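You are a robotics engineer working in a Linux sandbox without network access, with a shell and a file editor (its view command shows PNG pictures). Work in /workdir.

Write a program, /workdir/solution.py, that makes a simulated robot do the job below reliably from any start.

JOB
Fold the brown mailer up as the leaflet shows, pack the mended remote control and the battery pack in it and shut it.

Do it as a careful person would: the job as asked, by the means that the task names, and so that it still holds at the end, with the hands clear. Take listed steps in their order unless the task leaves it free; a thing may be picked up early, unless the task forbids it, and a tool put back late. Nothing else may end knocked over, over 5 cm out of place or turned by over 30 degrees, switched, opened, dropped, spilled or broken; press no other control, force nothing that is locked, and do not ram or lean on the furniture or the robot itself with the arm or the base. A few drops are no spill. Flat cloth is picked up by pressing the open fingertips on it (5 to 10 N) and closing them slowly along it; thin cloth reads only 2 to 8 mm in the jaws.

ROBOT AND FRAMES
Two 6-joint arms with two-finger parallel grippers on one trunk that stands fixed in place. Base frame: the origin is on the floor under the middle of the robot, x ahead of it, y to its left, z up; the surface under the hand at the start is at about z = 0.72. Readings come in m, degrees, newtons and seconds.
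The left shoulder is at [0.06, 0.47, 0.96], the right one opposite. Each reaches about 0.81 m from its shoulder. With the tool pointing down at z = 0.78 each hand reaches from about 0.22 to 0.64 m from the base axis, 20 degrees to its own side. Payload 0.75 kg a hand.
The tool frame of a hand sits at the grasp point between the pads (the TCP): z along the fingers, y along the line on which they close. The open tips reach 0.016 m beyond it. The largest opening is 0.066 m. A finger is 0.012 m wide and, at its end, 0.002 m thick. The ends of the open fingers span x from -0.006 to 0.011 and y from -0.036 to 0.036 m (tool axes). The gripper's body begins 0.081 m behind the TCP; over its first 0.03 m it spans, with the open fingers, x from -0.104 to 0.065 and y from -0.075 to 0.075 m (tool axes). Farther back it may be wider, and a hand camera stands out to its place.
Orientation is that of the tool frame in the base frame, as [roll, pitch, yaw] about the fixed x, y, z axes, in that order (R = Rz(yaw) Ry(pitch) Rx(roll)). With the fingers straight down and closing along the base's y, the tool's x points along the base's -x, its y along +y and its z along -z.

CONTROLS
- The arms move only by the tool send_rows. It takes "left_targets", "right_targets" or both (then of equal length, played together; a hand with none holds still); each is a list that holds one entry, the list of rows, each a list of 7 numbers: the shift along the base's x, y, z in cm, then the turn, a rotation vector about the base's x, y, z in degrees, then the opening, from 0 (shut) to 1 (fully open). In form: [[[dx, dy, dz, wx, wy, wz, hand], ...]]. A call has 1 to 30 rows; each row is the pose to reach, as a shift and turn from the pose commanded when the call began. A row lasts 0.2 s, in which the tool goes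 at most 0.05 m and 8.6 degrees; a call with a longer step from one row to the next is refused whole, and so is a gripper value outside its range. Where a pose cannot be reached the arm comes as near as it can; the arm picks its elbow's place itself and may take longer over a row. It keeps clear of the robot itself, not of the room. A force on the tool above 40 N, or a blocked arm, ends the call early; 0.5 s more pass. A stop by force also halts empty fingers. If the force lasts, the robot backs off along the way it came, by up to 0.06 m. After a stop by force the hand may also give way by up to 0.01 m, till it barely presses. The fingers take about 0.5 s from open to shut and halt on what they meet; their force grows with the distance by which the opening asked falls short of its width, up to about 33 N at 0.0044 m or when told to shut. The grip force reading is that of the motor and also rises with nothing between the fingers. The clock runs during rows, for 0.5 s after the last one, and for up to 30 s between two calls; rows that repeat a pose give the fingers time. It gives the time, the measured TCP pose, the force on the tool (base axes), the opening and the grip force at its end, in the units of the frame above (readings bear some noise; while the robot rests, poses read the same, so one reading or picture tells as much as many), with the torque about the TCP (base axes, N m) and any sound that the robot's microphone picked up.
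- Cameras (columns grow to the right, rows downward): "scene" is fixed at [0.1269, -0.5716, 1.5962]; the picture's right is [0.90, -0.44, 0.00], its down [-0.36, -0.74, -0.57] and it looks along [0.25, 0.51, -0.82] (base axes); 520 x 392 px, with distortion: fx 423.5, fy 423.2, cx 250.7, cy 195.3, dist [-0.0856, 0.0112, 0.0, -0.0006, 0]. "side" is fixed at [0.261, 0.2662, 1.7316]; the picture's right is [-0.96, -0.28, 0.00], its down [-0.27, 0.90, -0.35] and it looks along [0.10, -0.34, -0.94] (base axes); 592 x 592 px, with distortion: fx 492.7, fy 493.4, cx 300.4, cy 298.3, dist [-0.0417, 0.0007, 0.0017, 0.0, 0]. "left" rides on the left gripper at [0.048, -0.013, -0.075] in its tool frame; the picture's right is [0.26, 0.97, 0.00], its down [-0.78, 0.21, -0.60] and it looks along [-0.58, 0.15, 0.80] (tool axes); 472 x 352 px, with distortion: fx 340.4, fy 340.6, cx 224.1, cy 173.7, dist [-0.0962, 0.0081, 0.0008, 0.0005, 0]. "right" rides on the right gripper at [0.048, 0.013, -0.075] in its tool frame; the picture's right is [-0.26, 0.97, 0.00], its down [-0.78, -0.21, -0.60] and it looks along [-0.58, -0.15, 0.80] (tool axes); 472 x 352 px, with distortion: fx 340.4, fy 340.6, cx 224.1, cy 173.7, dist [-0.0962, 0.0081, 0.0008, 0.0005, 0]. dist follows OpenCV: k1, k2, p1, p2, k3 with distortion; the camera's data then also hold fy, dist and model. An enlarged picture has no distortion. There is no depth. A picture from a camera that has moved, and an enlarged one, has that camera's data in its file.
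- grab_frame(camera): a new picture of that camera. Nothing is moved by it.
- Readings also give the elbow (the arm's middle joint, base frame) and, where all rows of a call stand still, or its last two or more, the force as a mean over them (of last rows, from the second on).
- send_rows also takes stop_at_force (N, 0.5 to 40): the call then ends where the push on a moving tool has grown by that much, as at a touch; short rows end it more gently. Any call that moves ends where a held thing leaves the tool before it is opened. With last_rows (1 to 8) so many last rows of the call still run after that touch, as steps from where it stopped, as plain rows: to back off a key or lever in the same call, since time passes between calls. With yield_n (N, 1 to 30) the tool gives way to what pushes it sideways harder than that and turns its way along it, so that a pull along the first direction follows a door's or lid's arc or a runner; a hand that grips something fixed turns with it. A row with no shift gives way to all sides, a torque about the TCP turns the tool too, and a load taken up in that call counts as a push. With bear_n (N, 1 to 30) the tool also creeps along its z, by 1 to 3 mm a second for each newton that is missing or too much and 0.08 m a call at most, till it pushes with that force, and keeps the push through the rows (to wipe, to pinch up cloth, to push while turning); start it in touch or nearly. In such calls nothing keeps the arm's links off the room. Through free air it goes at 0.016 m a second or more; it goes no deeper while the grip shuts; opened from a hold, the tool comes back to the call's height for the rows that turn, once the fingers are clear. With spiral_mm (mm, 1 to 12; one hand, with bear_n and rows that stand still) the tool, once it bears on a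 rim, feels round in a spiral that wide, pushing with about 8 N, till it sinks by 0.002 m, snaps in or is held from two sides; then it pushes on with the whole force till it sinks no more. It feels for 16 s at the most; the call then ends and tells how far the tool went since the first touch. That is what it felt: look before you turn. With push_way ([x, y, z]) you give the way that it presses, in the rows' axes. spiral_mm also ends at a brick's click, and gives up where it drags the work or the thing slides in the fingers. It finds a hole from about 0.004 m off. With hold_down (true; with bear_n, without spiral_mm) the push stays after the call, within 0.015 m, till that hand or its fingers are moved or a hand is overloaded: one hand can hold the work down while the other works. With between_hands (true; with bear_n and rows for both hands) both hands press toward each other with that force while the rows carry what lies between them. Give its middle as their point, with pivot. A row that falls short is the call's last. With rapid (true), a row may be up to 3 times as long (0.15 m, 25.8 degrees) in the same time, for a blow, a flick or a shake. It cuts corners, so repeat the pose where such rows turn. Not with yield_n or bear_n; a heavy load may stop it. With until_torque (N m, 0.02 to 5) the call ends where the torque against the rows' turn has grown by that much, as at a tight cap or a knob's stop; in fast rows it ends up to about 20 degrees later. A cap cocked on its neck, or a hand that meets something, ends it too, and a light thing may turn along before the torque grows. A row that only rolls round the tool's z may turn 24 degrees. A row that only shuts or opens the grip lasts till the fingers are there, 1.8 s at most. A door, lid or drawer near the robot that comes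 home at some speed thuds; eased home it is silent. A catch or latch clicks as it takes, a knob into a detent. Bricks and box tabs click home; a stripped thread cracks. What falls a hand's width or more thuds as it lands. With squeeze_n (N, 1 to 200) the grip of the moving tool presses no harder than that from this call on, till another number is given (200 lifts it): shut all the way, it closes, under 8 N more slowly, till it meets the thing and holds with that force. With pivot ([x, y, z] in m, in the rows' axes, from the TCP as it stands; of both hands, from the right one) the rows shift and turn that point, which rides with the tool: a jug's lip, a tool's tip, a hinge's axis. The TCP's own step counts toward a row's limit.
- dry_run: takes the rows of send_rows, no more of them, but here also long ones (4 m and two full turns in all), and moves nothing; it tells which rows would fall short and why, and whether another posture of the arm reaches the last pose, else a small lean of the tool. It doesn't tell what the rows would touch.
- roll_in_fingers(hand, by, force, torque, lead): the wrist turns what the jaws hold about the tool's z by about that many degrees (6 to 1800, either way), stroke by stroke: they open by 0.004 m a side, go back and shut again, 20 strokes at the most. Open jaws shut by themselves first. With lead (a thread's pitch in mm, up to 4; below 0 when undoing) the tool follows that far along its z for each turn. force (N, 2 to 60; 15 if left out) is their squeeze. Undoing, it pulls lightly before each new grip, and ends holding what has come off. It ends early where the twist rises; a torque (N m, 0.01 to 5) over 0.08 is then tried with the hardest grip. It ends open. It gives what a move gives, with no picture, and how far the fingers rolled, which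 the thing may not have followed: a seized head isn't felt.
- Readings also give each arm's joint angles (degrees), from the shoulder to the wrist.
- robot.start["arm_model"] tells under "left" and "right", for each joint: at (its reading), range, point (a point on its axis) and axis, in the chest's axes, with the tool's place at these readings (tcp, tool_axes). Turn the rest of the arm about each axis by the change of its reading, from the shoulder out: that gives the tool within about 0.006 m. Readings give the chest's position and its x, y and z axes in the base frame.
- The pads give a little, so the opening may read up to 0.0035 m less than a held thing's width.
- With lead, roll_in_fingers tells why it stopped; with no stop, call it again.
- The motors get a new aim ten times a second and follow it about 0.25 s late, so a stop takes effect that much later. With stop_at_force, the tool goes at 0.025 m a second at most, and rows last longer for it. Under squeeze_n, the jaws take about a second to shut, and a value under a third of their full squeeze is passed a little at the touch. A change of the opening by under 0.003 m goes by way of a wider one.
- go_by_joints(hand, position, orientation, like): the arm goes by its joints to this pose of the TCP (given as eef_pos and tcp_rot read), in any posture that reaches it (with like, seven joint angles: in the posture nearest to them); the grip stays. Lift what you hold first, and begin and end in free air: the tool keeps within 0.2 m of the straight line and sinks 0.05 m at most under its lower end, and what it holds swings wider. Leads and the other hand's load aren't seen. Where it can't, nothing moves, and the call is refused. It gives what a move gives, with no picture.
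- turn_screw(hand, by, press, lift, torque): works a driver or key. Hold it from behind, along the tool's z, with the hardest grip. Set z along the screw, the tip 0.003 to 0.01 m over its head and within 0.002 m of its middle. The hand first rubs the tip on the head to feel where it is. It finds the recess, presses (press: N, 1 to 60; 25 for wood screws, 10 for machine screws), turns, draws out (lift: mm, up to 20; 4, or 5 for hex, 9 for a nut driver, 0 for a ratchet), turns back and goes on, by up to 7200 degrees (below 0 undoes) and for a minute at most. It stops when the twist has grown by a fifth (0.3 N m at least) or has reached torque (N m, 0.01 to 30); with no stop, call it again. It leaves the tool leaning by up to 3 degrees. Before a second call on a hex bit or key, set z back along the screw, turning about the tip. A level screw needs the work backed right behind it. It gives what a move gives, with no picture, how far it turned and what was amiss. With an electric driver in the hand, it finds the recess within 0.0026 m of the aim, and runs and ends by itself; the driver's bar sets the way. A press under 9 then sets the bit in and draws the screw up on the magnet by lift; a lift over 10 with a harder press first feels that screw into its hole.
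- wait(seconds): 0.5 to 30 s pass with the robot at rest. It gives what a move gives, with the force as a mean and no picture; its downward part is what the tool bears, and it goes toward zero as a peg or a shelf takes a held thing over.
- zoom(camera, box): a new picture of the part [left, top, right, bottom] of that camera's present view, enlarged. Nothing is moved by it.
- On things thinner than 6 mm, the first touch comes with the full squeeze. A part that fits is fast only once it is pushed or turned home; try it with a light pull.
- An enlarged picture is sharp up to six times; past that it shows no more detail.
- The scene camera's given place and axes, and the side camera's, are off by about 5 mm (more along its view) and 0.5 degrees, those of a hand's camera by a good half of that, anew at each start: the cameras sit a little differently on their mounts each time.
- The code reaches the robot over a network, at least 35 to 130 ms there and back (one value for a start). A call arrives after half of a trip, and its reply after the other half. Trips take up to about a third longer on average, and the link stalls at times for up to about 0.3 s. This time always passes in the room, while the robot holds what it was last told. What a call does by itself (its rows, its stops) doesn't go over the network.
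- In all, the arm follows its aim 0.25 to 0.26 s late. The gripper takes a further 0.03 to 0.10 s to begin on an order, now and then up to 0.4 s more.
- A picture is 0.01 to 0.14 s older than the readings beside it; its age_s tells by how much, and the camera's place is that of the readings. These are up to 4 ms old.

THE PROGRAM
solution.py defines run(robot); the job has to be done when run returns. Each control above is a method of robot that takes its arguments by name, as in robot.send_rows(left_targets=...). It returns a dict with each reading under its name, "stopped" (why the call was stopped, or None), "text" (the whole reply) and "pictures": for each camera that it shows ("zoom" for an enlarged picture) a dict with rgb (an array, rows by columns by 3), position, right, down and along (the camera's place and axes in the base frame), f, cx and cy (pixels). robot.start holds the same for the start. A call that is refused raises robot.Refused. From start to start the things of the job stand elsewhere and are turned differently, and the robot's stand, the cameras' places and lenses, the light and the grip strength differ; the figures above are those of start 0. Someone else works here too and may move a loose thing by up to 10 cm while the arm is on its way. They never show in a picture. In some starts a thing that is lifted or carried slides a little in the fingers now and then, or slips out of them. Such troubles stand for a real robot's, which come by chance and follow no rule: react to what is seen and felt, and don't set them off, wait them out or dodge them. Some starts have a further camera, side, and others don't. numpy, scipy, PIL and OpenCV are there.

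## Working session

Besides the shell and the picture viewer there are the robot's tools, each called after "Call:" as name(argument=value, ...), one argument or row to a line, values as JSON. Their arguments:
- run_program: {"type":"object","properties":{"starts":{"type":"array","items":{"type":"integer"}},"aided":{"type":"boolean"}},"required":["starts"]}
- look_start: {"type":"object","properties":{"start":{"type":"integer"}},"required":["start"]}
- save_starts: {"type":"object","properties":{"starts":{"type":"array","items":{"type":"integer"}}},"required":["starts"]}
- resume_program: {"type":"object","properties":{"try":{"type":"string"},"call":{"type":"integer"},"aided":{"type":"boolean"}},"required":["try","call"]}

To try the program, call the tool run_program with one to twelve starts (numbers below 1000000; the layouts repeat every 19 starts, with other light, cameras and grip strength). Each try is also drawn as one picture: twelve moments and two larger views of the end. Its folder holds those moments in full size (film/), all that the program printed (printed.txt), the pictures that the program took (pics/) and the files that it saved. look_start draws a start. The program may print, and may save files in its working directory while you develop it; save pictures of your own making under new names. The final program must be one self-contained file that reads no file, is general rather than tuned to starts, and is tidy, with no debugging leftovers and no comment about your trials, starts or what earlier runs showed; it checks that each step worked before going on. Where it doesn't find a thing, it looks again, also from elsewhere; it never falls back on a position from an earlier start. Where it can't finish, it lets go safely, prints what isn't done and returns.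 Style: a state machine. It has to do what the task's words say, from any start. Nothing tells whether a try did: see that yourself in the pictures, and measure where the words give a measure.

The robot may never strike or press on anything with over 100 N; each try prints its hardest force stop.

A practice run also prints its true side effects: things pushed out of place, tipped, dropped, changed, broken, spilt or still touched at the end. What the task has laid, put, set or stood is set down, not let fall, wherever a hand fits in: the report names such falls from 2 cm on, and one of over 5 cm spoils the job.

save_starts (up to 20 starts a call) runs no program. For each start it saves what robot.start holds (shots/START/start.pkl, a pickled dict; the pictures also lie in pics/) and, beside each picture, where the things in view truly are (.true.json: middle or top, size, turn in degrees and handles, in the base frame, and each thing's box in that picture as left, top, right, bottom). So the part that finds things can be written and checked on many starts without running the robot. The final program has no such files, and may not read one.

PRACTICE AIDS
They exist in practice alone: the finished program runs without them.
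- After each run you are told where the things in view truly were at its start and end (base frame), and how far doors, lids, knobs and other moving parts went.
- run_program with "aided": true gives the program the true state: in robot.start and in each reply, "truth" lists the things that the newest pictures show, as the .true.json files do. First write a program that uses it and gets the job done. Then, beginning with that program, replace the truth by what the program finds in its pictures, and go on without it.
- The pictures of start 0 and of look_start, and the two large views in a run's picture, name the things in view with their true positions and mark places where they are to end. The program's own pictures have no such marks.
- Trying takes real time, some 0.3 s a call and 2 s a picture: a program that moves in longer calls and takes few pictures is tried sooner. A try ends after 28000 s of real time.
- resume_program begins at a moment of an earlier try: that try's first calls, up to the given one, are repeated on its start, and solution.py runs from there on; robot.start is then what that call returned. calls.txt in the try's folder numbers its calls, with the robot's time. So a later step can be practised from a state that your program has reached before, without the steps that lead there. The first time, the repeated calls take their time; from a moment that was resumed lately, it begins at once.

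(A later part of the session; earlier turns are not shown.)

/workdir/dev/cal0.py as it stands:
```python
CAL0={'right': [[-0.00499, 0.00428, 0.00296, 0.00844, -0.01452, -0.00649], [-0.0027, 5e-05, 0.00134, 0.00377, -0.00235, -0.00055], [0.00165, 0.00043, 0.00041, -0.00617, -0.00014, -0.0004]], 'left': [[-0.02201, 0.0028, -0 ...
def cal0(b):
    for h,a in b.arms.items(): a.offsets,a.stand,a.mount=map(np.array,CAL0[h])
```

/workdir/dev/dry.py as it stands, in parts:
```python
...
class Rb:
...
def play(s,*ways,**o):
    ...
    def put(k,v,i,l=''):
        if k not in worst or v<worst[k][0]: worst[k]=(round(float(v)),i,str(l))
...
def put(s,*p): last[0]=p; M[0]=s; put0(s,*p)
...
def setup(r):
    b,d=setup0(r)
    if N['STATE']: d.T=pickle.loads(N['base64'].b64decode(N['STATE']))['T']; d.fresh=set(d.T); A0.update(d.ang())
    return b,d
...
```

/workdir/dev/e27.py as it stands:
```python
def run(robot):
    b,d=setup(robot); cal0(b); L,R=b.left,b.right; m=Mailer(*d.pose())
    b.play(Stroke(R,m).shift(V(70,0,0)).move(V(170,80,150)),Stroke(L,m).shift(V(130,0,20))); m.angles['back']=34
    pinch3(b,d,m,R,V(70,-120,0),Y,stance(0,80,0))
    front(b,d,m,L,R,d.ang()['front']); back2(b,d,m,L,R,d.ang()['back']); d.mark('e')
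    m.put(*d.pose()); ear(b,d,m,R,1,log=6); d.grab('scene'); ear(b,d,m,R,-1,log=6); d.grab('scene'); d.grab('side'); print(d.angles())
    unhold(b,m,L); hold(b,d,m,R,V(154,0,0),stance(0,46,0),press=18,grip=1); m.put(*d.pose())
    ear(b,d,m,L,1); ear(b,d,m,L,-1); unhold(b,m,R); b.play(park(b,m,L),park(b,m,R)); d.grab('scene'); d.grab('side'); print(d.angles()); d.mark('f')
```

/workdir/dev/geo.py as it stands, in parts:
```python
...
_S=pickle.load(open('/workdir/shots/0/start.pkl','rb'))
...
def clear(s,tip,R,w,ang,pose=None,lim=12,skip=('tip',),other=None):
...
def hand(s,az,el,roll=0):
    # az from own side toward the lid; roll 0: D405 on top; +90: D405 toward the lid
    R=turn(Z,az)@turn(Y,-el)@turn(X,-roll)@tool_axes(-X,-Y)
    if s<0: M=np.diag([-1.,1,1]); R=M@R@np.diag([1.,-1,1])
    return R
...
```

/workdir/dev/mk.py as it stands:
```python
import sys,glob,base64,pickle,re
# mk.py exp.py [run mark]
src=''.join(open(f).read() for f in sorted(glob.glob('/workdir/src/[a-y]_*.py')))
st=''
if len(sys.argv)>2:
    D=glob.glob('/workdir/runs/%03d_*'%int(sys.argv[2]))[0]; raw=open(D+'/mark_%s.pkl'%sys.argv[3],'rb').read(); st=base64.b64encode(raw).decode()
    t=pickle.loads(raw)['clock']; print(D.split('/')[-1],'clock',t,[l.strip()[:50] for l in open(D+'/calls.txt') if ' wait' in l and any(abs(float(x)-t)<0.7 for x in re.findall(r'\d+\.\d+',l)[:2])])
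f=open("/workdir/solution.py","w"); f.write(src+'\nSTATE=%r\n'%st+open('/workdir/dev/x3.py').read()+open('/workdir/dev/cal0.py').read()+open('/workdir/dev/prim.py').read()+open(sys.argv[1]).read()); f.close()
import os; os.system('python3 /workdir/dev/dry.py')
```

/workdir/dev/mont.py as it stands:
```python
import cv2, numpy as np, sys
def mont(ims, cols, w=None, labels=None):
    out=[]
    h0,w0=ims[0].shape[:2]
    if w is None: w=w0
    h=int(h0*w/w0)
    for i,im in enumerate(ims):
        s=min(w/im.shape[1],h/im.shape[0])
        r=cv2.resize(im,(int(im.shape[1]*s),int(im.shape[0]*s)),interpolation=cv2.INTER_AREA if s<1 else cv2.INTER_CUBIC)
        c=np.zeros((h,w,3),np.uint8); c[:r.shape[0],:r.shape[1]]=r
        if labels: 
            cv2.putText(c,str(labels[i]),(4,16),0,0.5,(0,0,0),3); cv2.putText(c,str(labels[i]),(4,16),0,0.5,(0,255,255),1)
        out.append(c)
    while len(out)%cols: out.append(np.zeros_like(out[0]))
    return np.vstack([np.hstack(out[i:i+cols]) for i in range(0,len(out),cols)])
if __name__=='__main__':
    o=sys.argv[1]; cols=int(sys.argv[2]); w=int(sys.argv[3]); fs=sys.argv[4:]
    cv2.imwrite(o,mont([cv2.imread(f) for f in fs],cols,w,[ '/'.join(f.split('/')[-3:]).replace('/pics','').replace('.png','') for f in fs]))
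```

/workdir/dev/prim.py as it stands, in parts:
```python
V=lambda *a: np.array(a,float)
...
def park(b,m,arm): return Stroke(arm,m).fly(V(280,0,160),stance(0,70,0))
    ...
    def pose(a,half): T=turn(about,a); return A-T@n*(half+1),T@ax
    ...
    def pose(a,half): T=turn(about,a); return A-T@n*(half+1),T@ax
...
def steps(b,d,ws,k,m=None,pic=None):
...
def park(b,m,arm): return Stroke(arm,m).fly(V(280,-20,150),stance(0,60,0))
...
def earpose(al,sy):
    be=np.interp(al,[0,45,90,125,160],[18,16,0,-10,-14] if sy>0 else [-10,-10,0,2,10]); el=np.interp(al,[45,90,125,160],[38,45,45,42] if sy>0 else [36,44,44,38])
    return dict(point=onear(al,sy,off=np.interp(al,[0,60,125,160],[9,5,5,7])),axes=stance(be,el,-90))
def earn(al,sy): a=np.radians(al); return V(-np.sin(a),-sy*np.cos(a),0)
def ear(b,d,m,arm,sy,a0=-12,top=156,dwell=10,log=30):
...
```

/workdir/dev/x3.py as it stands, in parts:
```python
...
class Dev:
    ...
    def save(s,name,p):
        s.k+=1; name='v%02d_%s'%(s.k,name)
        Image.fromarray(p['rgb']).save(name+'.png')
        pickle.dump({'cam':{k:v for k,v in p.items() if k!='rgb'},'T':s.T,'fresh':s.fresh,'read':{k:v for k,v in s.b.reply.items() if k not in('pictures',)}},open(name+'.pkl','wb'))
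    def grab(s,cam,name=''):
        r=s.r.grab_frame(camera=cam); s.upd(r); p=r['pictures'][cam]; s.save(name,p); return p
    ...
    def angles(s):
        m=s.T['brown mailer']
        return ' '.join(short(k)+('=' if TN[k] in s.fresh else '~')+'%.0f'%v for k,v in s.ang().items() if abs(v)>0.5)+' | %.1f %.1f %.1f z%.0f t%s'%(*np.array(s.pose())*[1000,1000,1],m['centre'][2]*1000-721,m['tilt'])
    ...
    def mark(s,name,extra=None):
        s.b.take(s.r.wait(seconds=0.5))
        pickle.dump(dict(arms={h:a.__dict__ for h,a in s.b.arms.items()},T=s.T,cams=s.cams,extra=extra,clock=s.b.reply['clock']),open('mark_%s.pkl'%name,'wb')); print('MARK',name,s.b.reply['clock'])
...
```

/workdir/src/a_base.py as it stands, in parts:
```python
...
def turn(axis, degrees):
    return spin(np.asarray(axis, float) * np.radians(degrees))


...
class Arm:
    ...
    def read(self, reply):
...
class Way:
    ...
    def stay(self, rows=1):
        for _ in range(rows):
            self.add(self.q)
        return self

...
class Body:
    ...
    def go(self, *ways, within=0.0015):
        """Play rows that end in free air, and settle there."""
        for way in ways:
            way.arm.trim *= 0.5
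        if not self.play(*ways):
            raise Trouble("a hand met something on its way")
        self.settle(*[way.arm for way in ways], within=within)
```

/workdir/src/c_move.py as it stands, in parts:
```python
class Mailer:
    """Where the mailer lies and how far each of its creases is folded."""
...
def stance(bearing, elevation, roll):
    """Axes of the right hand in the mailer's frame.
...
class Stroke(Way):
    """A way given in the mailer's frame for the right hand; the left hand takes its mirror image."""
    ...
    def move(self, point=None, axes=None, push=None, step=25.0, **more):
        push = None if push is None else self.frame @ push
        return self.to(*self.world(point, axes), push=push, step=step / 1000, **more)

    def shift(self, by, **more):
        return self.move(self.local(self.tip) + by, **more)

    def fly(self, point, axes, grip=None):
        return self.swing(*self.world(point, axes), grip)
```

```bash
cd /workdir; python3 - <<'E'
s=open('dev/prim.py').read()
s=s.replace("axes=stance(be,el,-90))\ndef earn","axes=stance(be,el,-90 if sy>0 else np.interp(al,[0,90],[-35,-90])))\ndef earn").replace("[36,44,44,38])","[40,44,44,38])").replace("[18,16,0,-10,-14]","[18,16,0,-8,-10]").replace("[38,45,45,42] if","[38,45,47,47] if").replace("[-10,-10,0,2,10]","[-8,-8,0,2,10]")
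open('dev/prim.py','w').write(s)
E
python3 dev/mk.py dev/e27.py 35 d
```

```text
line [684, 664, 547] of 6 {'r:Rw': (4, 5, 'cam')}
line [684, 664, 547] of 6 {'r:Rw': (4, 0, 'cam')}
line [684, 664, 547] of 4 {'r:Rw': (4, 0, 'cam')}
line [685, 600, 318] of 23 {'r:Ri': (6, 0, 'fing')}
line [686, 664, 547] of 28 {'l:Lw': (4, 27, 'cam')}
dry ok, about 127 s
035_start0 clock 105.7 ['56 105.7 s wait']
```

Call:
resume_program(
  try="035_start0",
  call=56,
  aided=true,
)

```text
start 0: the program ran to its end; ended at 250 s after 60 calls; force stops 0; side effects: none; picture: runs/042_start0/film.png
truly, at the start (base frame, m): brown mailer middle [0.339, 0.045, 0.721], turned -97.0 degrees; mended remote control middle [0.27, -0.321, 0.728], turned -86.0 degrees; brown mailer inside top [0.343, 0.044, 0.723], turned -97.0 degrees; battery pack middle [0.475, -0.362, 0.728], turned -88.0 degrees; brown mailer back wall middle [0.428, 0.034, 0.721], turned to -0.0 degrees (shut 90.0, open 0.0); brown mailer front wall middle [0.25, 0.055, 0.721], turned to 0.0 degrees (shut 90.0, open 0.0); brown mailer left outer wall middle [0.354, 0.173, 0.721], turned to -0.0 degrees (shut 90.0, open 0.0); brown mailer right outer wall middle [0.324, -0.083, 0.721], turned to -0.0 degrees (shut 90.0, open 0.0); brown mailer left back ear middle [0.441, 0.155, 0.721], turned to 0.0 degrees (shut 90.0, open 0.0); brown mailer right back ear middle [0.412, -0.086, 0.721], turned to 0.0 degrees (shut 90.0, open 0.0); brown mailer left front ear middle [0.265, 0.175, 0.721], turned to -0.0 degrees (shut 90.0, open 0.0); brown mailer left wall top middle [0.358, 0.206, 0.721], turned to 0.0 degrees (shut 90.0, open 0.0); brown mailer right front ear middle [0.237, -0.065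, 0.721], turned to -0.0 degrees (shut 90.0, open 0.0); brown mailer lid middle [0.515, 0.024, 0.721], turned to -0.0 degrees (shut 90.0, open 0.0); brown mailer right wall top middle [0.32, -0.117, 0.721], turned to 0.0 degrees (shut 90.0, open 0.0); brown mailer right inner wall middle [0.316, -0.15, 0.721], turned to 0.0 degrees (shut 90.0, open 0.0)
truly, at the end (base frame, m): brown mailer middle [0.384, -0.008, 0.722], turned -93.0 degrees; mended remote control middle [0.27, -0.321, 0.728], turned -86.0 degrees; brown mailer inside top [0.388, -0.008, 0.723], turned -93.0 degrees; battery pack middle [0.475, -0.362, 0.728], turned -88.0 degrees; brown mailer right inner wall middle [0.374, -0.203, 0.729], turned to 14.0 degrees (shut 90.0, open 0.0); brown mailer left inner wall middle [0.395, 0.187, 0.73], turned to 15.7 degrees (shut 90.0, open 0.0); brown mailer right wall top middle [0.375, -0.171, 0.722], turned to 1.2 degrees (shut 90.0, open 0.0); brown mailer left wall top middle [0.393, 0.154, 0.722], turned to 0.1 degrees (shut 90.0, open 0.0); brown mailer left lid wing middle [0.472, 0.097, 0.838], turned to 0.1 degrees (shut 90.0, open 0.0); brown mailer right lid wing middle [0.461, -0.122, 0.838], turned to -1.2 degrees (shut 90.0, open 0.0); brown mailer right outer wall middle [0.377, -0.137, 0.722], turned to -0.0 degrees (shut 90.0, open 0.0); brown mailer left outer wall middle [0.392, 0.121, 0.722], turned to 0.0 degrees (shut 90.0, open 0.0); brown mailer left front ear middle [0.342, 0.092, 0.759], turned to 84.8 degrees (shut 90.0, open 0.0); brown mailer right front ear middle [0.331, -0.1, 0.759], turned to 89.8 degrees (shut 90.0, open 0.0); brown mailer left back ear middle [0.432, 0.085, 0.757], turned to 87.6 degrees (shut 90.0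, open 0.0); brown mailer right back ear middle [0.421, -0.106, 0.757], turned to 89.1 degrees (shut 90.0, open 0.0)
truly, parts that move: brown mailer back wall turns from 90 (shut) to 0 (open) degrees: -0 at the start, -0 to 81.8 on the way, 73.9 at the end; brown mailer front wall turns from 90 (shut) to 0 (open) degrees: 0 at the start, 0 to 143.3 on the way, 60.1 at the end; brown mailer left outer wall turns from 90 (shut) to 0 (open) degrees: -0 at the start, -0.8 to 0.9 on the way, 0 at the end; brown mailer right outer wall turns from 90 (shut) to 0 (open) degrees: -0 at the start, -0.2 to 0.9 on the way, -0 at the end; brown mailer left back ear turns from 90 (shut) to 0 (open) degrees: 0 at the start, -6.5 to 158.9 on the way, 87.6 at the end; brown mailer right back ear turns from 90 (shut) to 0 (open) degrees: 0 at the start, -1.2 to 157.1 on the way, 89.1 at the end; brown mailer left front ear turns from 90 (shut) to 0 (open) degrees: -0 at the start, -18.8 to 154.1 on the way, 84.8 at the end; brown mailer left wall top turns from 90 (shut) to 0 (open) degrees: 0 at the start, 0 to 0.8 on the way, 0.1 at the end
.8 -1.8  1.7] op 0.0 | front=80 back=75 lid~24 Rfe=-5 Rbe=157 Rw=-1 Ri~14 Lfe=-5 Lbe=-1 Lt=1 Li=16 | 385.3 -8.4 -93.7 z1 t0
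  24 r tip [59.6 38.9 13.7] miss [1.1 3.6 0.7] F [ 3.  -2.3  2.1] op 0.0 | front=80 back=75 lid~24 Rfe=-5 Rbe=157 Rw=-1 Ri~14 Lfe=-5 Lbe=-1 Lt=1 Li=16 | 385.3 -8.4 -93.7 z1 t0
ear r tip [140.9  17.8  27.2] miss [-0.1 -0.9 -0.8] F [-1.9  2.7 -3.2] op 0.0 | front~80 back~75 lid~24 Rfe=-5 Rbe=89 Rw=-1 Ri=14 Lfe=-5 Lbe=-1 Lt=1 Li=16 | 385.5 -8.4 -93.7 z1 t0
  0 r tip [131.4 -35.1  15.2] miss [-1.7  2.9  2.2] F [ 1.1 -2.8  3. ] op 0.0 | front=80 back~75 lid~24 Rfe=40 Rbe=89 Rw~-1 Ri=14 Lfe=-5 Lbe=-1 Lt=1 Li=16 | 385.7 -8.3 -93.6 z1 t0
  6 r tip [ 93.3 -15.5  14.5] miss [-1.6  0.2  1.5] F [ 2.8 -1.5  2. ] op 0.0 | front=79 back=75 lid~24 Rfe=95 Rbe=89 Rw~-1 Ri=14 Lfe=-5 Lbe=-1 Lt=1 Li=16 | 385.8 -8.3 -93.6 z1 t0
  12 r tip [ 58.  -39.6  13.6] miss [-0.5 -4.3  0.6] F [ 2.9 -1.1  2.2] op 0.0 | front=76 back=75 lid~24 Rfe=158 Rbe=89 Rw~-1 Ri=14 Lfe=-5 Lbe=-1 Lt=1 Li=16 | 385.7 -8.2 -93.7 z1 t0
  18 r tip [ 57.5 -39.6  13.1] miss [-0.9 -4.3  0.1] F [ 1.9 -0.7  1.7] op 0.0 | front=76 back=75 lid~24 Rfe=158 Rbe=89 Rw~-1 Ri=14 Lfe=-5 Lbe=-1 Lt=1 Li=16 | 385.6 -8.2 -93.7 z1 t0
  24 r tip [ 57.4 -39.6  13.1] miss [-1.1 -4.3  0.1] F [ 1.6 -1.6  1.7] op 0.0 | front=76 back=75 lid~24 Rfe=158 Rbe=89 Rw~-1 Ri=14 Lfe=-5 Lbe=-1 Lt=1 Li=16 | 385.6 -8.1 -93.7 z1 t0
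ear r tip [139.7 -19.6  27.3] miss [-1.2 -0.9 -0.7] F [-2.3  1.9 -3.7] op 0.0 | front~76 back~75 lid~24 Rfe=90 Rbe=89 Rw=-1 Ri=14 Lfe=-5 Lbe=-1 Lt=1 Li=16 | 385.5 -8.1 -93.7 z1 t0
front~76 back~75 lid~24 Rfe=90 Rbe=89 Rw=-1 Ri=14 Lfe=-5 Lbe=-1 Lt=1 Li=16 | 385.5 -8.1 -93.7 z1 t0
  0 l tip [58.6 39.  13.8] miss [0.1 3.7 0.8] F [ 2.3 -2.9  2.2] op 0.0 | front=76 back=74 lid~24 Rfe=90 Rbe=89 Rw~-1 Rt=1 Ri=14 Lfe=-5 Lbe=159 Li~16 | 384.7 -8.6 -93.3 z1 t0
ear l tip [141.5  19.2  28.1] miss [0.5 0.4 0.1] F [-1.6  3.  -3.2] op 0.0 | front~76 back~74 lid~24 Rfe=90 Rbe=89 Rw=-1 Rt=1 Ri=14 Lfe=-5 Lbe=88 Li=16 | 384.6 -8.6 -93.3 z1 t0
  0 l tip [ 57.  -40.8  11.9] miss [-1.5 -5.5 -1.1] F [ 1.6 -1.5  2.3] op 0.0 | front=60 back=74 lid~24 Rfe=90 Rbe=89 Rw~-1 Ro=1 Rt=1 Ri=14 Lfe=154 Lbe=88 Lo=-1 Li=16 | 384.2 -8.5 -93.1 z2 t1
ear l tip [141.4 -16.8  28. ] miss [0.5 2.  0. ] F [-1.9  0.7 -3.1] op 0.0 | front~60 back~74 lid~24 Rfe=90 Rbe=89 Rw=-1 Rt=1 Ri=14 Lfe=85 Lbe=88 Li=16 | 384.2 -8.4 -93.1 z1 t0
front~60 back~74 lid~24 Rfe=90 Rbe=89 Rw=-1 Rt=1 Ri=14 Lfe=85 Lbe=88 Li=16 | 384.4 -8.1 -93.2 z1 t0
MARK f 250.4
```

```bash
cd /workdir; cut -c1-220 runs/042_start0/printed.txt | head -24; ls runs/042_start0; python3 dev/mont.py view/m.png 3 520 runs/042_start0/v0*.png
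```

```text
   P op65.8 z3.6 te0.0 back=34 lid~1 Rfe=1 Rw~-1 Ri=14 Li=16 | 380.9 -10.5 -94.8 z0 t0
   S op60.8 z3.3 te0.5 back=33 lid~1 Rfe=1 Rw~-1 Ri=14 Li=16 | 379.1 -10.1 -95.2 z0 t0
       [58.2] front=44 back=33 lid~1 Rfe=1 Rw~-1 Ri=14 Li=16 | 377.7 -9.2 -94.7 z0 t0
   off op66.0 z83.8 te0.0 front=17 back~33 lid~1 Rfe=1 Rw~-1 Ri=14 Li=16 | 379.6 -8.9 -94.8 z0 t0
held l tip [22.4  0.5  5.5] miss [0.4 0.5 0.2] F [ 0.9 -2.9 18.3] op 0.0 | front=17 back=32 Rfe=1 Rw~-1 Ri=14 Li=16 | 379.6 -8.9 -94.8 z0 t0
100 r tip [ 23.7 -31.7  52.8] miss [-1.3  7.3  2.8] F [ 3.4 -5.6  4. ] op 26.9 | front=100 back=32 Rfe=1 Rw~-1 Ri~14 Lo=1 Li=16 | 386.0 -7.7 -93.6 z0 t0
100 l tip [24.7  4.1  5.3] miss [ 2.7  4.2 -0. ] F [-0.8  1.  15.4] op 0.0 | front=100 back=32 Rfe=1 Rw~-1 Ri~14 Lo=1 Li=16 | 386.0 -7.7 -93.6 z0 t0
hop l tip [18.1 31.2  5.5] miss [0.1 3.2 0. ] F [-3.7  2.2 13.4] op 0.0 | front=46 back=32 Rfe=1 Rw~-1 Ri~14 Lo=1 Li~16 | 386.0 -8.9 -93.6 z0 t0
150 r tip [20.5 -5.9 31.1] miss [-4.5 -1.6  3.8] F [ 1.7 -6.3 12.1] op 27.2 | front=143 back=32 Rfe=-19 Rw~-1 Ri~14 Lfe=-19 Li~16 | 386.0 -8.9 -93.6 z0 t0
150 l tip [18.2 31.4  5.4] miss [ 0.2  3.4 -0.1] F [-3.9  2.8 15.2] op 0.0 | front=143 back=32 Rfe=-19 Rw~-1 Ri~14 Lfe=-19 Li~16 | 386.0 -8.9 -93.6 z0 t0
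front=80 back=32 Rfe=-5 Rw~-1 Ri=14 Lfe=-5 Li~16 | 386.1 -8.7 -93.5 z1 t0
held l tip [154.9   1.4   6.6] miss [0.9 1.4 0.1] F [-3.5  1.7 15.7] op 65.7 | front=80 back=32 Rfe~-5 Rw=-1 Ri=14 Lfe=-5 Lt=1 Li=16 | 386.1 -8.8 -93.5 z1 t0
over r tip [  68.4 -120.    75.2] miss [ 1.1  0.2 -2.2] F [-0.8  2.5  2.8] op 27.3 | front=80 back~32 lid=24 Rfe=-5 Rw=-1 Ri~14 Lfe=-5 Lbe=-5 Lt=1 Li=16 | 385.5 -8.6 -93.7 z1 t0
over r tip [  68.7 -120.9   74.4] miss [ 1.4 -0.7 -3. ] F [-0.3  1.7  2.7] op 27.3 | front=80 back~32 lid=24 Rfe=-5 Rw=-1 Ri~14 Lfe=-5 Lbe=-6 Lt=1 Li=16 | 385.4 -8.6 -93.8 z1 t0
back r tip [173.3  53.6 197.5] miss [ 1.3 -0.3  1. ] F [-0.9  2.5 -3. ] op 52.0 | front=80 back=81 lid~24 Rfe~-5 Rbe=-1 Rw=-1 Ri=14 Lfe=-5 Lbe=-1 Lt=1 Li=16 | 385.2 -8.6 -93.8 z1 t0
MARK e 178.8
  0 r tip [131.8  33.9  12.5] miss [-1.3 -4.1 -0.5] F [-0.9  4.3  0.5] op 0.0 | front~80 back~81 lid~24 Rfe=-5 Rbe=41 Rw=-1 Ri=14 Lfe=-5 Lbe=-1 Lt=1 Li=16 | 385.3 -8.5 -93.8 z1 t0
  6 r tip [94.2 14.6 14. ] miss [-0.7 -1.1  1. ] F [-0.4  3.  -3.6] op 0.0 | front~80 back=82 lid~24 Rfe=-5 Rbe=94 Rw=-1 Ri=14 Lfe=-5 Lbe=-1 Lt=1 Li=16 | 385.2 -8.5 -93.8 z1 t0
  12 r tip [60.1 38.8 13.9] miss [1.6 3.5 0.9] F [ 2.9 -2.3  1.4] op 0.0 | front=80 back=75 lid~24 Rfe=-5 Rbe=157 Rw=-1 Ri~14 Lfe=-5 Lbe=-1 Lt=1 Li=16 | 385.3 -8.4 -93.7 z1 t0
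  18 r tip [59.8 38.8 13.7] miss [1.3 3.5 0.7] F [ 2.8 -1.8  1.7] op 0.0 | front=80 back=75 lid~24 Rfe=-5 Rbe=157 Rw=-1 Ri~14 Lfe=-5 Lbe=-1 Lt=1 Li=16 | 385.3 -8.4 -93.7 z1 t0
  24 r tip [59.6 38.9 13.7] miss [1.1 3.6 0.7] F [ 3.  -2.3  2.1] op 0.0 | front=80 back=75 lid~24 Rfe=-5 Rbe=157 Rw=-1 Ri~14 Lfe=-5 Lbe=-1 Lt=1 Li=16 | 385.3 -8.4 -93.7 z1 t0
ear r tip [140.9  17.8  27.2] miss [-0.1 -0.9 -0.8] F [-1.9  2.7 -3.2] op 0.0 | front~80 back~75 lid~24 Rfe=-5 Rbe=89 Rw=-1 Ri=14 Lfe=-5 Lbe=-1 Lt=1 Li=16 | 385.5 -8.4 -93.7 z1 t0
  0 r tip [131.4 -35.1  15.2] miss [-1.7  2.9  2.2] F [ 1.1 -2.8  3. ] op 0.0 | front=80 back~75 lid~24 Rfe=40 Rbe=89 Rw~-1 Ri=14 Lfe=-5 Lbe=-1 Lt=1 Li=16 | 385.7 -8.3 -93.6 z1 t0
  6 r tip [ 93.3 -15.5  14.5] miss [-1.6  0.2  1.5] F [ 2.8 -1.5  2. ] op 0.0 | front=79 back=75 lid~24 Rfe=95 Rbe=89 Rw~-1 Ri=14 Lfe=-5 Lbe=-1 Lt=1 Li=16 | 385.8 -8.3 -93.6 z1 t0
calls.txt
film
film.png
mark_e.pkl
mark_f.pkl
pics
printed.txt
solution.py
v01_.pkl
v01_.png
v02_.pkl
v02_.png
v03_.pkl
v03_.png
v04_.pkl
v04_.png
v05_.pkl
v05_.png
v06_.pkl
v06_.png
v07_.pkl
v07_.png
```

View /workdir/view/m.png

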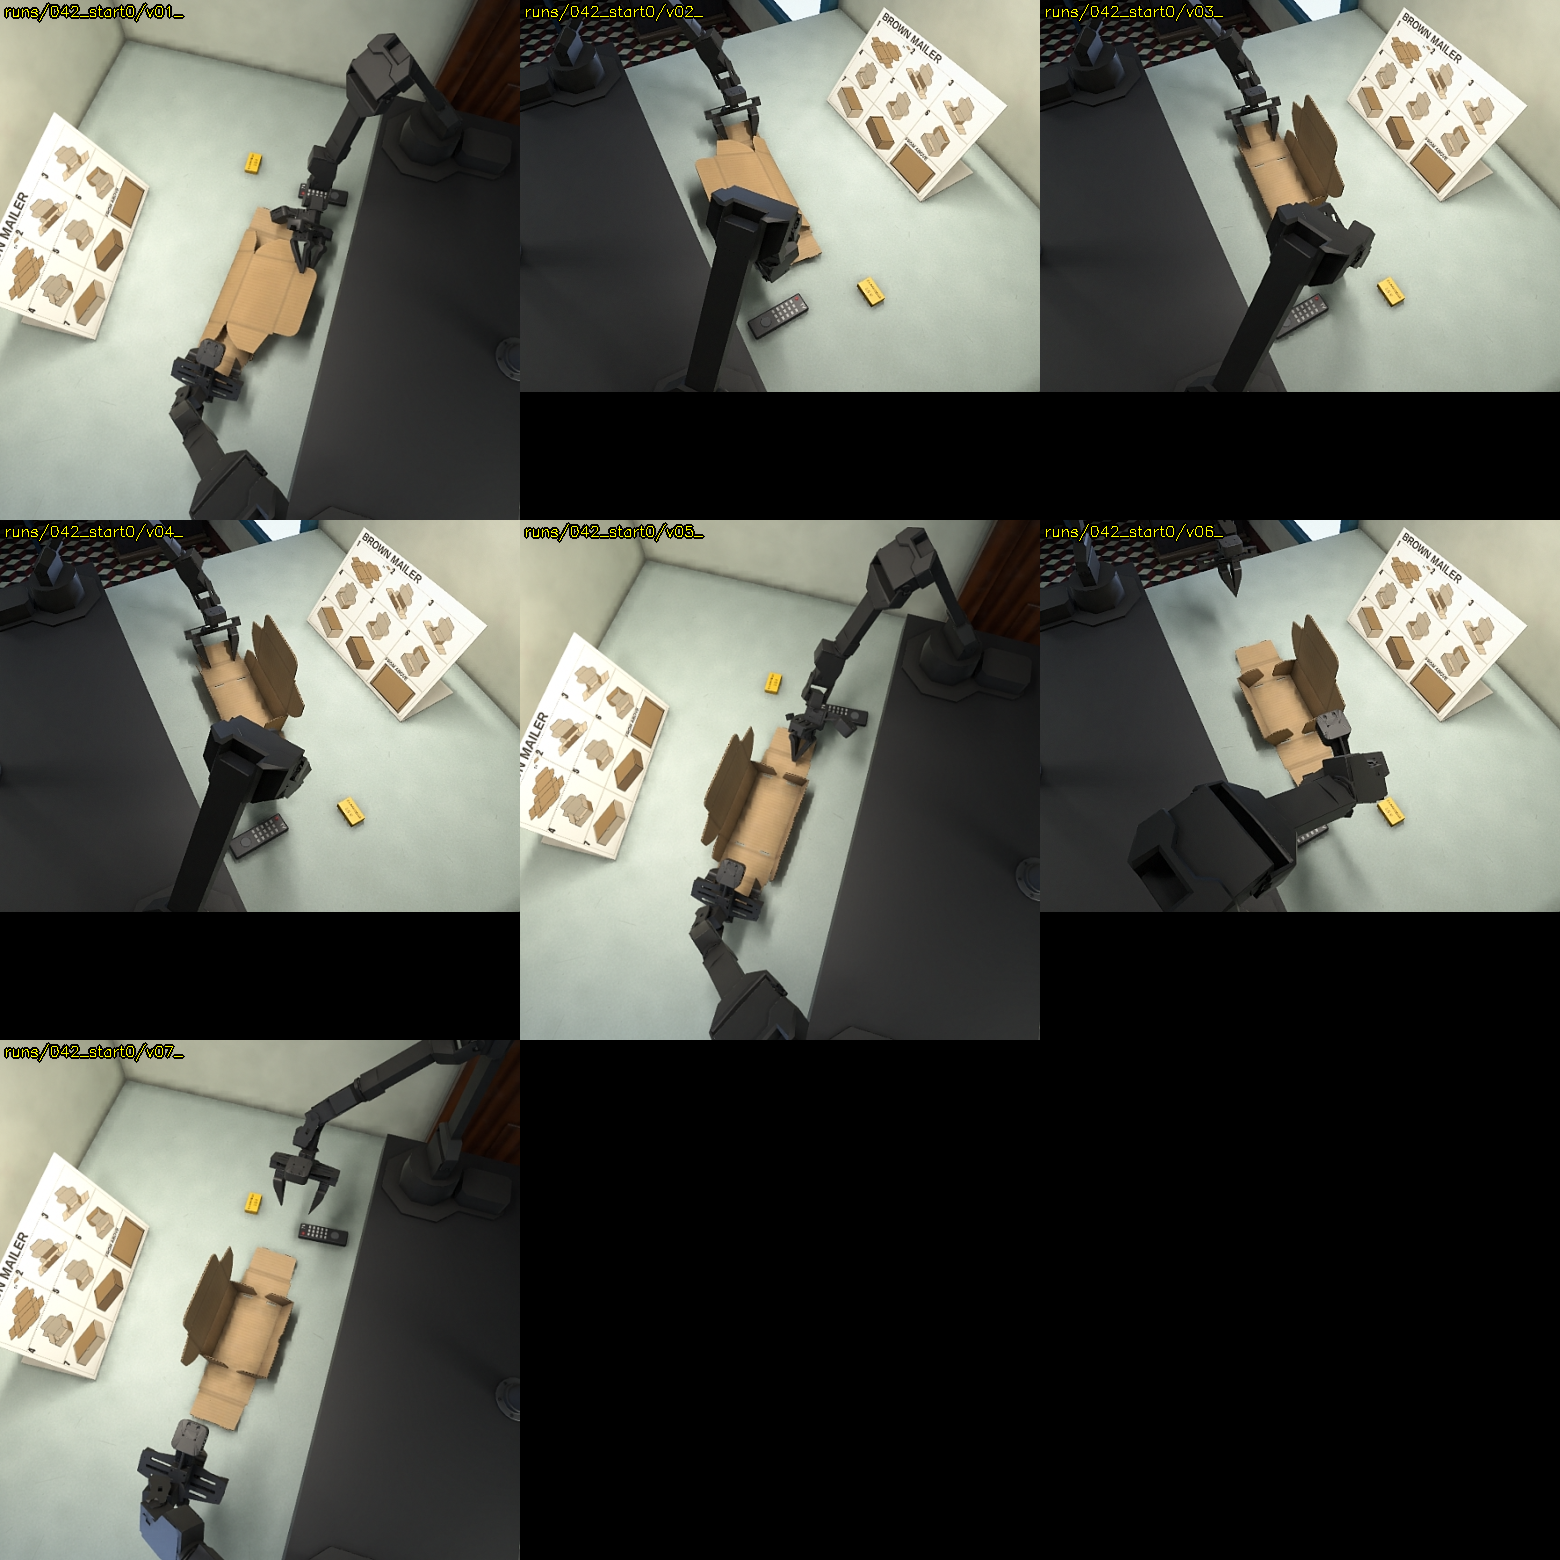

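```bash
cd /workdir
cat >> dev/prim.py <<'E'
def chain(o,t,i,r,off):
    a=np.radians([o,o+t,o+t+i]); L=V(61.2,6.7,r); return V(98.2+L@np.cos(a)+off*np.sin(a[2]),0,1.5+L@np.sin(a)-off*np.cos(a[2]))
SIDE=np.array([(0,0,15),(3,3,30),(15,8,40),(30,8,38),(45,8,36),(60,9,36),(75,10,36),(88,14,38),(90,28,44),(90,45,48),(90,56,57),(90,67,68),(90,79,79),(90,90,90)],float)
def sidepose(u,y=-6,deep=11):
    o,t,i=[np.interp(u,np.arange(len(SIDE)),c) for c in SIDE.T]; phi=o+t+i
    el=np.interp(phi,[90,140,180,225,270],[65,62,70,83,86]); ax=stance(0,el,-90); e=np.radians(el); down=V(np.sin(e),0,-np.cos(e))
    B=chain(o,t,i,58.4,1.5)+V(2.2,0,-deep) if phi<90 else chain(o,t,i,58.4-deep,np.interp(phi,[90,180,225,270],[3.7,2.5,2,1.5]))
    w=0 if phi<115 else np.clip((np.interp(phi,[140,180,225,270],[112,104,101,99.7])-B[0])/down[0],0,66)
    F=-0.15/max(B[2]+deep,16)*1000*X*np.interp(u,[0,1,8,10],[0.3,1,1,0])-np.interp(phi,[140,180,240,270],[0,4,4,5])*Z
    return dict(point=B+down*w/2+y*Y,axes=ax,grip=w/66,push=F)
def sides(b,d,m,arms,log=4,pic=None):
    m.put(*d.pose()); m.moving='inner,top,outer'; f=sidepose(0)
    b.go(*[Stroke(a,m).fly(f['point']+V(10,0,60),f['axes'],0).move(f['point']+V(6,0,0)) for a in arms])
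    ws=[Stroke(a,m) for a in arms]
    for u in np.arange(0,13.01,0.5):
        for w in ws: w.move(**sidepose(u),degrees=15)
        n=max(len(w.rows) for w in ws)
        for w in ws: w.stay(n-len(w.rows))
    steps(b,d,ws,log,m,pic)
E
cat > dev/e28.py <<'E'
def run(robot):
    b,d=setup(robot); cal0(b); L,R=b.left,b.right; m=Mailer(*d.pose())
    sides(b,d,m,(R,L),pic=lambda:d.grab('side'))
    b.play(*[Stroke(a,m).move(grip=0).stay(4) for a in (R,L)]); d.st(R,m,'pinch'); d.st(L,m,'pinch')
    b.play(*[Stroke(a,m).move(grip=0.45,push=0*Z).shift(2*Z).stay().shift(V(10,0,80)) for a in (R,L)]); b.play(park(b,m,L),park(b,m,R)); d.grab('side'); d.grab('scene'); print(d.angles()); d.mark('g')
E
python3 dev/mk.py dev/e28.py 42 f
```

```text
line [700, 691, 318] of 24 {'rroom': (6, 20, '[ 26.  18. 127.  46.  31. 169.]')}
DRY FAIL Trouble('the right arm cannot reach there') [(700, "sides(b,d,m,(R,L),pic=lambda:d.grab('side'))"), (694, 'for w in ws: w.move(**sidepose(u),degrees=15)')]
042_start0 clock 250.4 ['116 250.4 s wait']
```

```bash
cd /workdir; cat > dev/g9.py <<'E'
exec(open('/workdir/dev/geo.py').read())
print([j['range'] for j in _S['arm_model']['right']['joints']] if 'joints' in _S['arm_model']['right'] else _S['arm_model']['right'])
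P=(0.385,0,-90)
for tip,el in (((232,0,4),65),((232,0,4),50),((200,0,60),65),((200,0,60),50),((130,0,105),62),((130,0,105),45),((75,0,55),70),((80,0,25),83)):
    print(tip,el,[(be,ro,clear(1,tip,hand(1,be,el,ro),0,{},P)[2]) for be,ro in ((0,-90),(0,0),(15,-90),(-15,-90))])
E
python3 dev/g9.py | sed 's/array//g'
```

```text
{'at': [26.23, -2.48, 0.0, 112.17, -0.02, 71.32, 26.08], 'range': [[-175.0, 175.0], [-104.0, 70.0], [0.0, 0.0], [2.0, 178.0], [-175.0, 175.0], [-105.0, 126.0], [-175.0, 175.0]], 'point': [[0.06, -0.47, -0.048], [0.06, -0.47, 0.0], [0.06, -0.47, 0.0], [0.1017, -0.4494, 0.3023], [0.2706, -0.3662, 0.2349], [0.3551, -0.3246, 0.2012], [0.3534, -0.3254, 0.0965]], 'axis': [[0.0, 0.0, 1.0], [-0.442, 0.897, 0.0], [0.0, 0.0, 0.0], [-0.442, 0.897, 0.0], [0.8446, 0.4162, -0.3369], [-0.4421, 0.897, -0.0003], [-0.0157, -0.0081, -0.9998]], 'slides': [False, False, False, False, False, False, False], 'tcp': [0.352, -0.3262, 0.0015], 'tool_axes': [[-0.9999, -0.002, 0.0149], [-0.0021, 1.0, -0.0081], [-0.0149, -0.0081, -0.9999]]}
(232, 0, 4) 65 [(0, -90, ([ 24.,  32., 119.,  54.,  29., 157.])), (0, 0, ([  25.,   32.,  118.,   53.,   29., -112.])), (15, -90, ([ 23.,  34., 114.,  44.,  37., 151.])), (-15, -90, ([ 27.,  30., 124.,  65.,  20., 161.]))]
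(232, 0, 4) 50 [(0, -90, ([ 17.,  36., 122.,  80.,  39., 125.])), (0, 0, ([  17.,   36.,  121.,   79.,   39., -144.])), (15, -90, ([ 16.,  39., 114.,  62.,  47., 129.])), (-15, -90, ([ 20.,  34., 129., 104.,  33., 117.]))]
(200, 0, 60) 65 [(0, -90, ([ 29.,  25., 116.,  42.,  34., 175.])), (0, 0, ([ 29.,  25., 115.,  41.,  34., -94.])), (15, -90, ([ 28.,  27., 111.,  38.,  43., 164.])), (-15, -90, ([  31.,   22.,  120.,   44.,   25., -172.]))]
(200, 0, 60) 50 [(0, -90, ([ 22.,  27., 121.,  72.,  39., 141.])), (0, 0, ([  22.,   27.,  120.,   71.,   39., -128.])), (15, -90, ([ 21.,  31., 113.,  58.,  49., 141.])), (-15, -90, ([ 25.,  24., 128.,  91.,  29., 137.]))]
(130, 0, 105) 62 [(0, -90, ([  37.,   23.,  107.,   38.,   38., -171.])), (0, 0, ([ 37.,  24., 106.,  37.,  38., -81.])), (15, -90, ([ 35.,  27., 101.,  37.,  48., 176.])), (-15, -90, ([  39.,   21.,  112.,   35.,   28., -154.]))]
(130, 0, 105) 45 [(0, -90, ([ 30.,  25., 115.,  73.,  40., 151.])), (0, 0, ([  30.,   25.,  114.,   73.,   40., -118.])), (15, -90, ([ 28.,  30., 106.,  61.,  52., 150.])), (-15, -90, ([ 34.,  21., 122.,  91.,  27., 148.]))]
(75, 0, 55) 70 [(0, -90, ([  45.,   36.,   94.,   23.,   38., -152.])), (0, 0, ([ 45.,  36.,  93.,  23.,  39., -61.])), (15, -90, ([  43.,   38.,   89.,   25.,   46., -168.])), (-15, -90, ([  47.,   34.,   97.,   17.,   32., -132.]))]
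(80, 0, 25) 83 [(0, -90, ([  48.,   43.,   85.,    6.,   48., -136.])), (0, 0, ([ 48.,  43.,  83.,   6.,  48., -46.])), (15, -90, ([  48.,   43.,   83.,    8.,   50., -152.])), (-15, -90, ([  49.,   42.,   86.,    4.,   46., -119.]))]
```

```bash
cd /workdir; python3 - <<'E'
s=open('dev/prim.py').read()
s=s.replace("el=np.interp(phi,[90,140,180,225,270],[65,62,70,83,86]); ax=stance(0,el,-90)","el=np.interp(phi,[60,110,140,180,225,270],[80,72,70,74,83,86]); ax=turn(Z,np.interp(phi,[60,140],[-8,0]))@stance(0,el,-90)")
s=s.replace("chain(o,t,i,58.4,1.5)+V(2.2,0,-deep) if phi<90","chain(o,t,i,58.4,1.5)+V(2.2+deep*np.tan(np.radians(el-65)),0,-deep) if phi<97")
open('dev/prim.py','w').write(s)
E
python3 dev/mk.py dev/e28.py 42 f
```

```text
line [700, 697, 547] of 4 {'l:Lfe': (6, 3, 'fing')}
line [700, 697, 547] of 3 {'l:Lfe': (5, 1, 'fing')}
line [701] of 5 {'r:Rfe': (3, 0, 'fing'), 'l:Lfe': (3, 4, 'fing')}
dry ok, about 18 s
042_start0 clock 250.4 ['116 250.4 s wait']
```

Call:
resume_program(
  try="042_start0",
  call=116,
  aided=true,
)

```text
start 0: the program ran to its end; ended at 280 s after 23 calls; force stops 1, the hardest at 41 N; side effects: none; picture: runs/043_start0/film.png
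truly, at the start (base frame, m): brown mailer middle [0.339, 0.045, 0.721], turned -97.0 degrees; mended remote control middle [0.27, -0.321, 0.728], turned -86.0 degrees; brown mailer inside top [0.343, 0.044, 0.723], turned -97.0 degrees; battery pack middle [0.475, -0.362, 0.728], turned -88.0 degrees; brown mailer back wall middle [0.428, 0.034, 0.721], turned to -0.0 degrees (shut 90.0, open 0.0); brown mailer front wall middle [0.25, 0.055, 0.721], turned to 0.0 degrees (shut 90.0, open 0.0); brown mailer left outer wall middle [0.354, 0.173, 0.721], turned to -0.0 degrees (shut 90.0, open 0.0); brown mailer right outer wall middle [0.324, -0.083, 0.721], turned to -0.0 degrees (shut 90.0, open 0.0); brown mailer left back ear middle [0.441, 0.155, 0.721], turned to 0.0 degrees (shut 90.0, open 0.0); brown mailer right back ear middle [0.412, -0.086, 0.721], turned to 0.0 degrees (shut 90.0, open 0.0); brown mailer left front ear middle [0.265, 0.175, 0.721], turned to -0.0 degrees (shut 90.0, open 0.0); brown mailer left wall top middle [0.358, 0.206, 0.721], turned to 0.0 degrees (shut 90.0, open 0.0); brown mailer right front ear middle [0.237, -0.065, 0.721], turned to -0.0 degrees (shut 90.0, open 0.0); brown mailer lid middle [0.515, 0.024, 0.721], turned to -0.0 degrees (shut 90.0, open 0.0); brown mailer right wall top middle [0.32, -0.117, 0.721], turned to 0.0 degrees (shut 90.0, open 0.0); brown mailer right inner wall middle [0.316, -0.15, 0.721], turned to 0.0 degrees (shut 90.0, open 0.0)
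truly, at the end (base frame, m): brown mailer middle [0.322, -0.008, 0.776], turned -91.0 degrees; mended remote control middle [0.27, -0.321, 0.728], turned -86.0 degrees; battery pack middle [0.475, -0.362, 0.728], turned -88.0 degrees; brown mailer right front ear middle [0.338, -0.104, 0.834], turned to 88.2 degrees (shut 90.0, open 0.0); brown mailer left front ear middle [0.342, 0.089, 0.834], turned to 85.0 degrees (shut 90.0, open 0.0); brown mailer left inner wall middle [0.399, 0.12, 0.806], turned to 63.2 degrees (shut 90.0, open 0.0); brown mailer right inner wall middle [0.394, -0.138, 0.806], turned to 63.9 degrees (shut 90.0, open 0.0); brown mailer left wall top middle [0.371, 0.131, 0.795], turned to 0.4 degrees (shut 90.0, open 0.0); brown mailer right wall top middle [0.366, -0.148, 0.795], turned to 0.8 degrees (shut 90.0, open 0.0); brown mailer right outer wall middle [0.342, -0.126, 0.785], turned to 50.9 degrees (shut 90.0, open 0.0); brown mailer left outer wall middle [0.347, 0.109, 0.785], turned to 50.1 degrees (shut 90.0, open 0.0); brown mailer right back ear middle [0.371, -0.105, 0.748], turned to 88.3 degrees (shut 90.0, open 0.0); brown mailer front wall middle [0.321, -0.008, 0.853], turned to 65.4 degrees (shut 90.0, open 0.0); brown mailer left back ear middle [0.375, 0.087, 0.748], turned to 87.3 degrees (shut 90.0, open 0.0); brown mailer left lid wing middle [0.465, 0.098, 0.73], turned to 0.0 degrees (shut 90.0, open 0.0); brown mailer right lid wing middle [0.461, -0.121, 0.729], turned to -1.1 degrees (shut 90.0, open 0.0)
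truly, parts that move: brown mailer back wall turns from 90 (shut) to 0 (open) degrees: -0 at the start, -0 to 81.3 on the way, 74.4 at the end; brown mailer front wall turns from 90 (shut) to 0 (open) degrees: 0 at the start, 0 to 142.8 on the way, 65.4 at the end; brown mailer left outer wall turns from 90 (shut) to 0 (open) degrees: -0 at the start, -0.8 to 90.5 on the way, 50.1 at the end; brown mailer right outer wall turns from 90 (shut) to 0 (open) degrees: -0 at the start, -0.1 to 92 on the way, 50.9 at the end; brown mailer left back ear turns from 90 (shut) to 0 (open) degrees: 0 at the start, -6.7 to 158.5 on the way, 87.3 at the end; brown mailer right back ear turns from 90 (shut) to 0 (open) degrees: 0 at the start, -1.1 to 155.9 on the way, 88.3 at the end; brown mailer left front ear turns from 90 (shut) to 0 (open) degrees: -0 at the start, -17.3 to 154.4 on the way, 85 at the end; brown mailer left wall top turns from 90 (shut) to 0 (open) degrees: 0 at the start, 0 to 13.9 on the way, 0.4 at the end
  0 r tip [208.5  -4.1  46.4] miss [-0.9  1.9  1.2] F [ 1.4  0.4 -2.5] op 0.0 | front~60 back~74 lid~24 Rfe=90 Rbe=88 Rw=-1 Ro=10 Rt=9 Ri=30 Lfe=85 Lbe=87 Lo=8 Lt=9 Li=33 | 387.7 -7.5 -93.3 z0 t0
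  4 r tip [164.8  -4.5  91.2] miss [-0.2  1.5  1. ] F [ 0.6  0.4 -3.1] op 0.0 | front~60 back~74 lid~24 Rfe=90 Rbe=88 Rw=-1 Ro=37 Rt=11 Ri=33 Lfe=85 Lbe=87 Lo=35 Lt=12 Li=36 | 386.9 -7.4 -93.3 z1 t0
  8 r tip [107.4  -6.8 110.3] miss [-0.3 -0.8  0.8] F [ 3.4 -3.   1.1] op 0.0 | front~60 back~74 lid~24 Rfe=90 Rbe=88 Rw=-1 Ro=71 Rt=9 Ri=28 Lfe=85 Lbe=87 Lo=69 Lt=10 Li=32 | 386.9 -7.6 -93.4 z0 t0
  12 r tip [80.5 -5.3 89. ] miss [-2.9  0.7  3.6] F [ 3.9 -0.4  3.4] op 55.9 | front~60 back~74 lid~24 Rfe=93 Rbe=92 Rw=-1 Ro=91 Rt=14 Ri=42 Lfe=90 Lbe=90 Lo=90 Lt=14 Li=45 | 387.0 -7.6 -93.5 z0 t0
  16 r tip [76.3 -5.9 50.5] miss [ 1.5  0.1 -1.3] F [ 2.9 -1.2  2.1] op 58.7 | front~60 back~74 lid~24 Rfe=91 Rbe=90 Rw=-1 Ro=90 Rt=13 Ri=93 Lfe=89 Lbe=89 Lo=89 Lt=13 Li=94 | 387.0 -7.8 -93.5 z0 t0
  20 r tip [73.4 -5.  45.8] miss [-8.9  1.  21.6] F [ 9.9 -9.2 27. ] op 45.3 | front=64 back~74 lid~24 Rfe=93 Rbe=96 Rw~-1 Ro=92 Rt=1 Ri=114 Lfe=90 Lbe=90 Lo=90 Lt=2 Li=115 | 387.3 -6.8 -93.3 z0 t0
stopped: stopped in row 3 (right hand): the force on the tool passed its limit at 41 N (the readings are from after the stop); the commanded pose is now the measured one
  24 r tip [75.9 -4.3 44.9] miss [0. 0. 0.] F [ 1.2  0.7 -2.1] op 46.3 | front=64 back~74 lid~24 Rfe=90 Rbe=90 Rw~-1 Ro=90 Rt=7 Ri=111 Lfe=90 Lbe=90 Lo=90 Lt=8 Li=111 | 387.8 -8.0 -93.4 z1 t0
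pinch r tip [76.5 -2.6 46.5] miss [0.7 1.8 1.6] F [ 1.7  1.8 -0.2] op 43.3 | front=64 back~74 lid~24 Rfe=90 Rbe=90 Rw~-1 Ro=90 Rt=9 Ri=111 Lfe=90 Lbe=90 Lo=90 Lt=9 Li=111 | 389.0 -7.2 -93.5 z2 t0
pinch l tip [79.3 -3.  46.7] miss [0.8 1.4 2.2] F [ 2.2 -1.5 -2. ] op 42.2 | front=64 back~74 lid~24 Rfe=90 Rbe=90 Rw~-1 Ro=90 Rt=9 Ri=111 Lfe=90 Lbe=90 Lo=90 Lt=9 Li=111 | 389.0 -7.2 -93.5 z2 t0
stopped: stopped in row 4 (left hand): the held thing left the tool; the commanded pose is now the measured one
front=65 back~74 lid~24 Rfe=88 Rbe=88 Rw=-1 Ro=51 Rt=1 Ri=64 Lfe=85 Lbe=87 Lo=50 Li=63 | 355.4 -8.8 -91.1 z55 t68
MARK g 280.3
```

```bash
cd /workdir; python3 dev/mont.py view/m.png 3 520 runs/043_start0/v0[2-9]*.png; python3 - <<'E'
from PIL import Image
import glob
fs=sorted(glob.glob('/workdir/runs/043_start0/v0*.png'))
W=Image.new('RGB',(1500,1000))
for i,f in enumerate(fs[2:8]):
    W.paste(Image.open(f).crop((160,210,410,460)).resize((500,500),Image.LANCZOS),(i%3*500,i//3*500))
W.save('/workdir/view/m.png')
E
```

```text
(no output)
```

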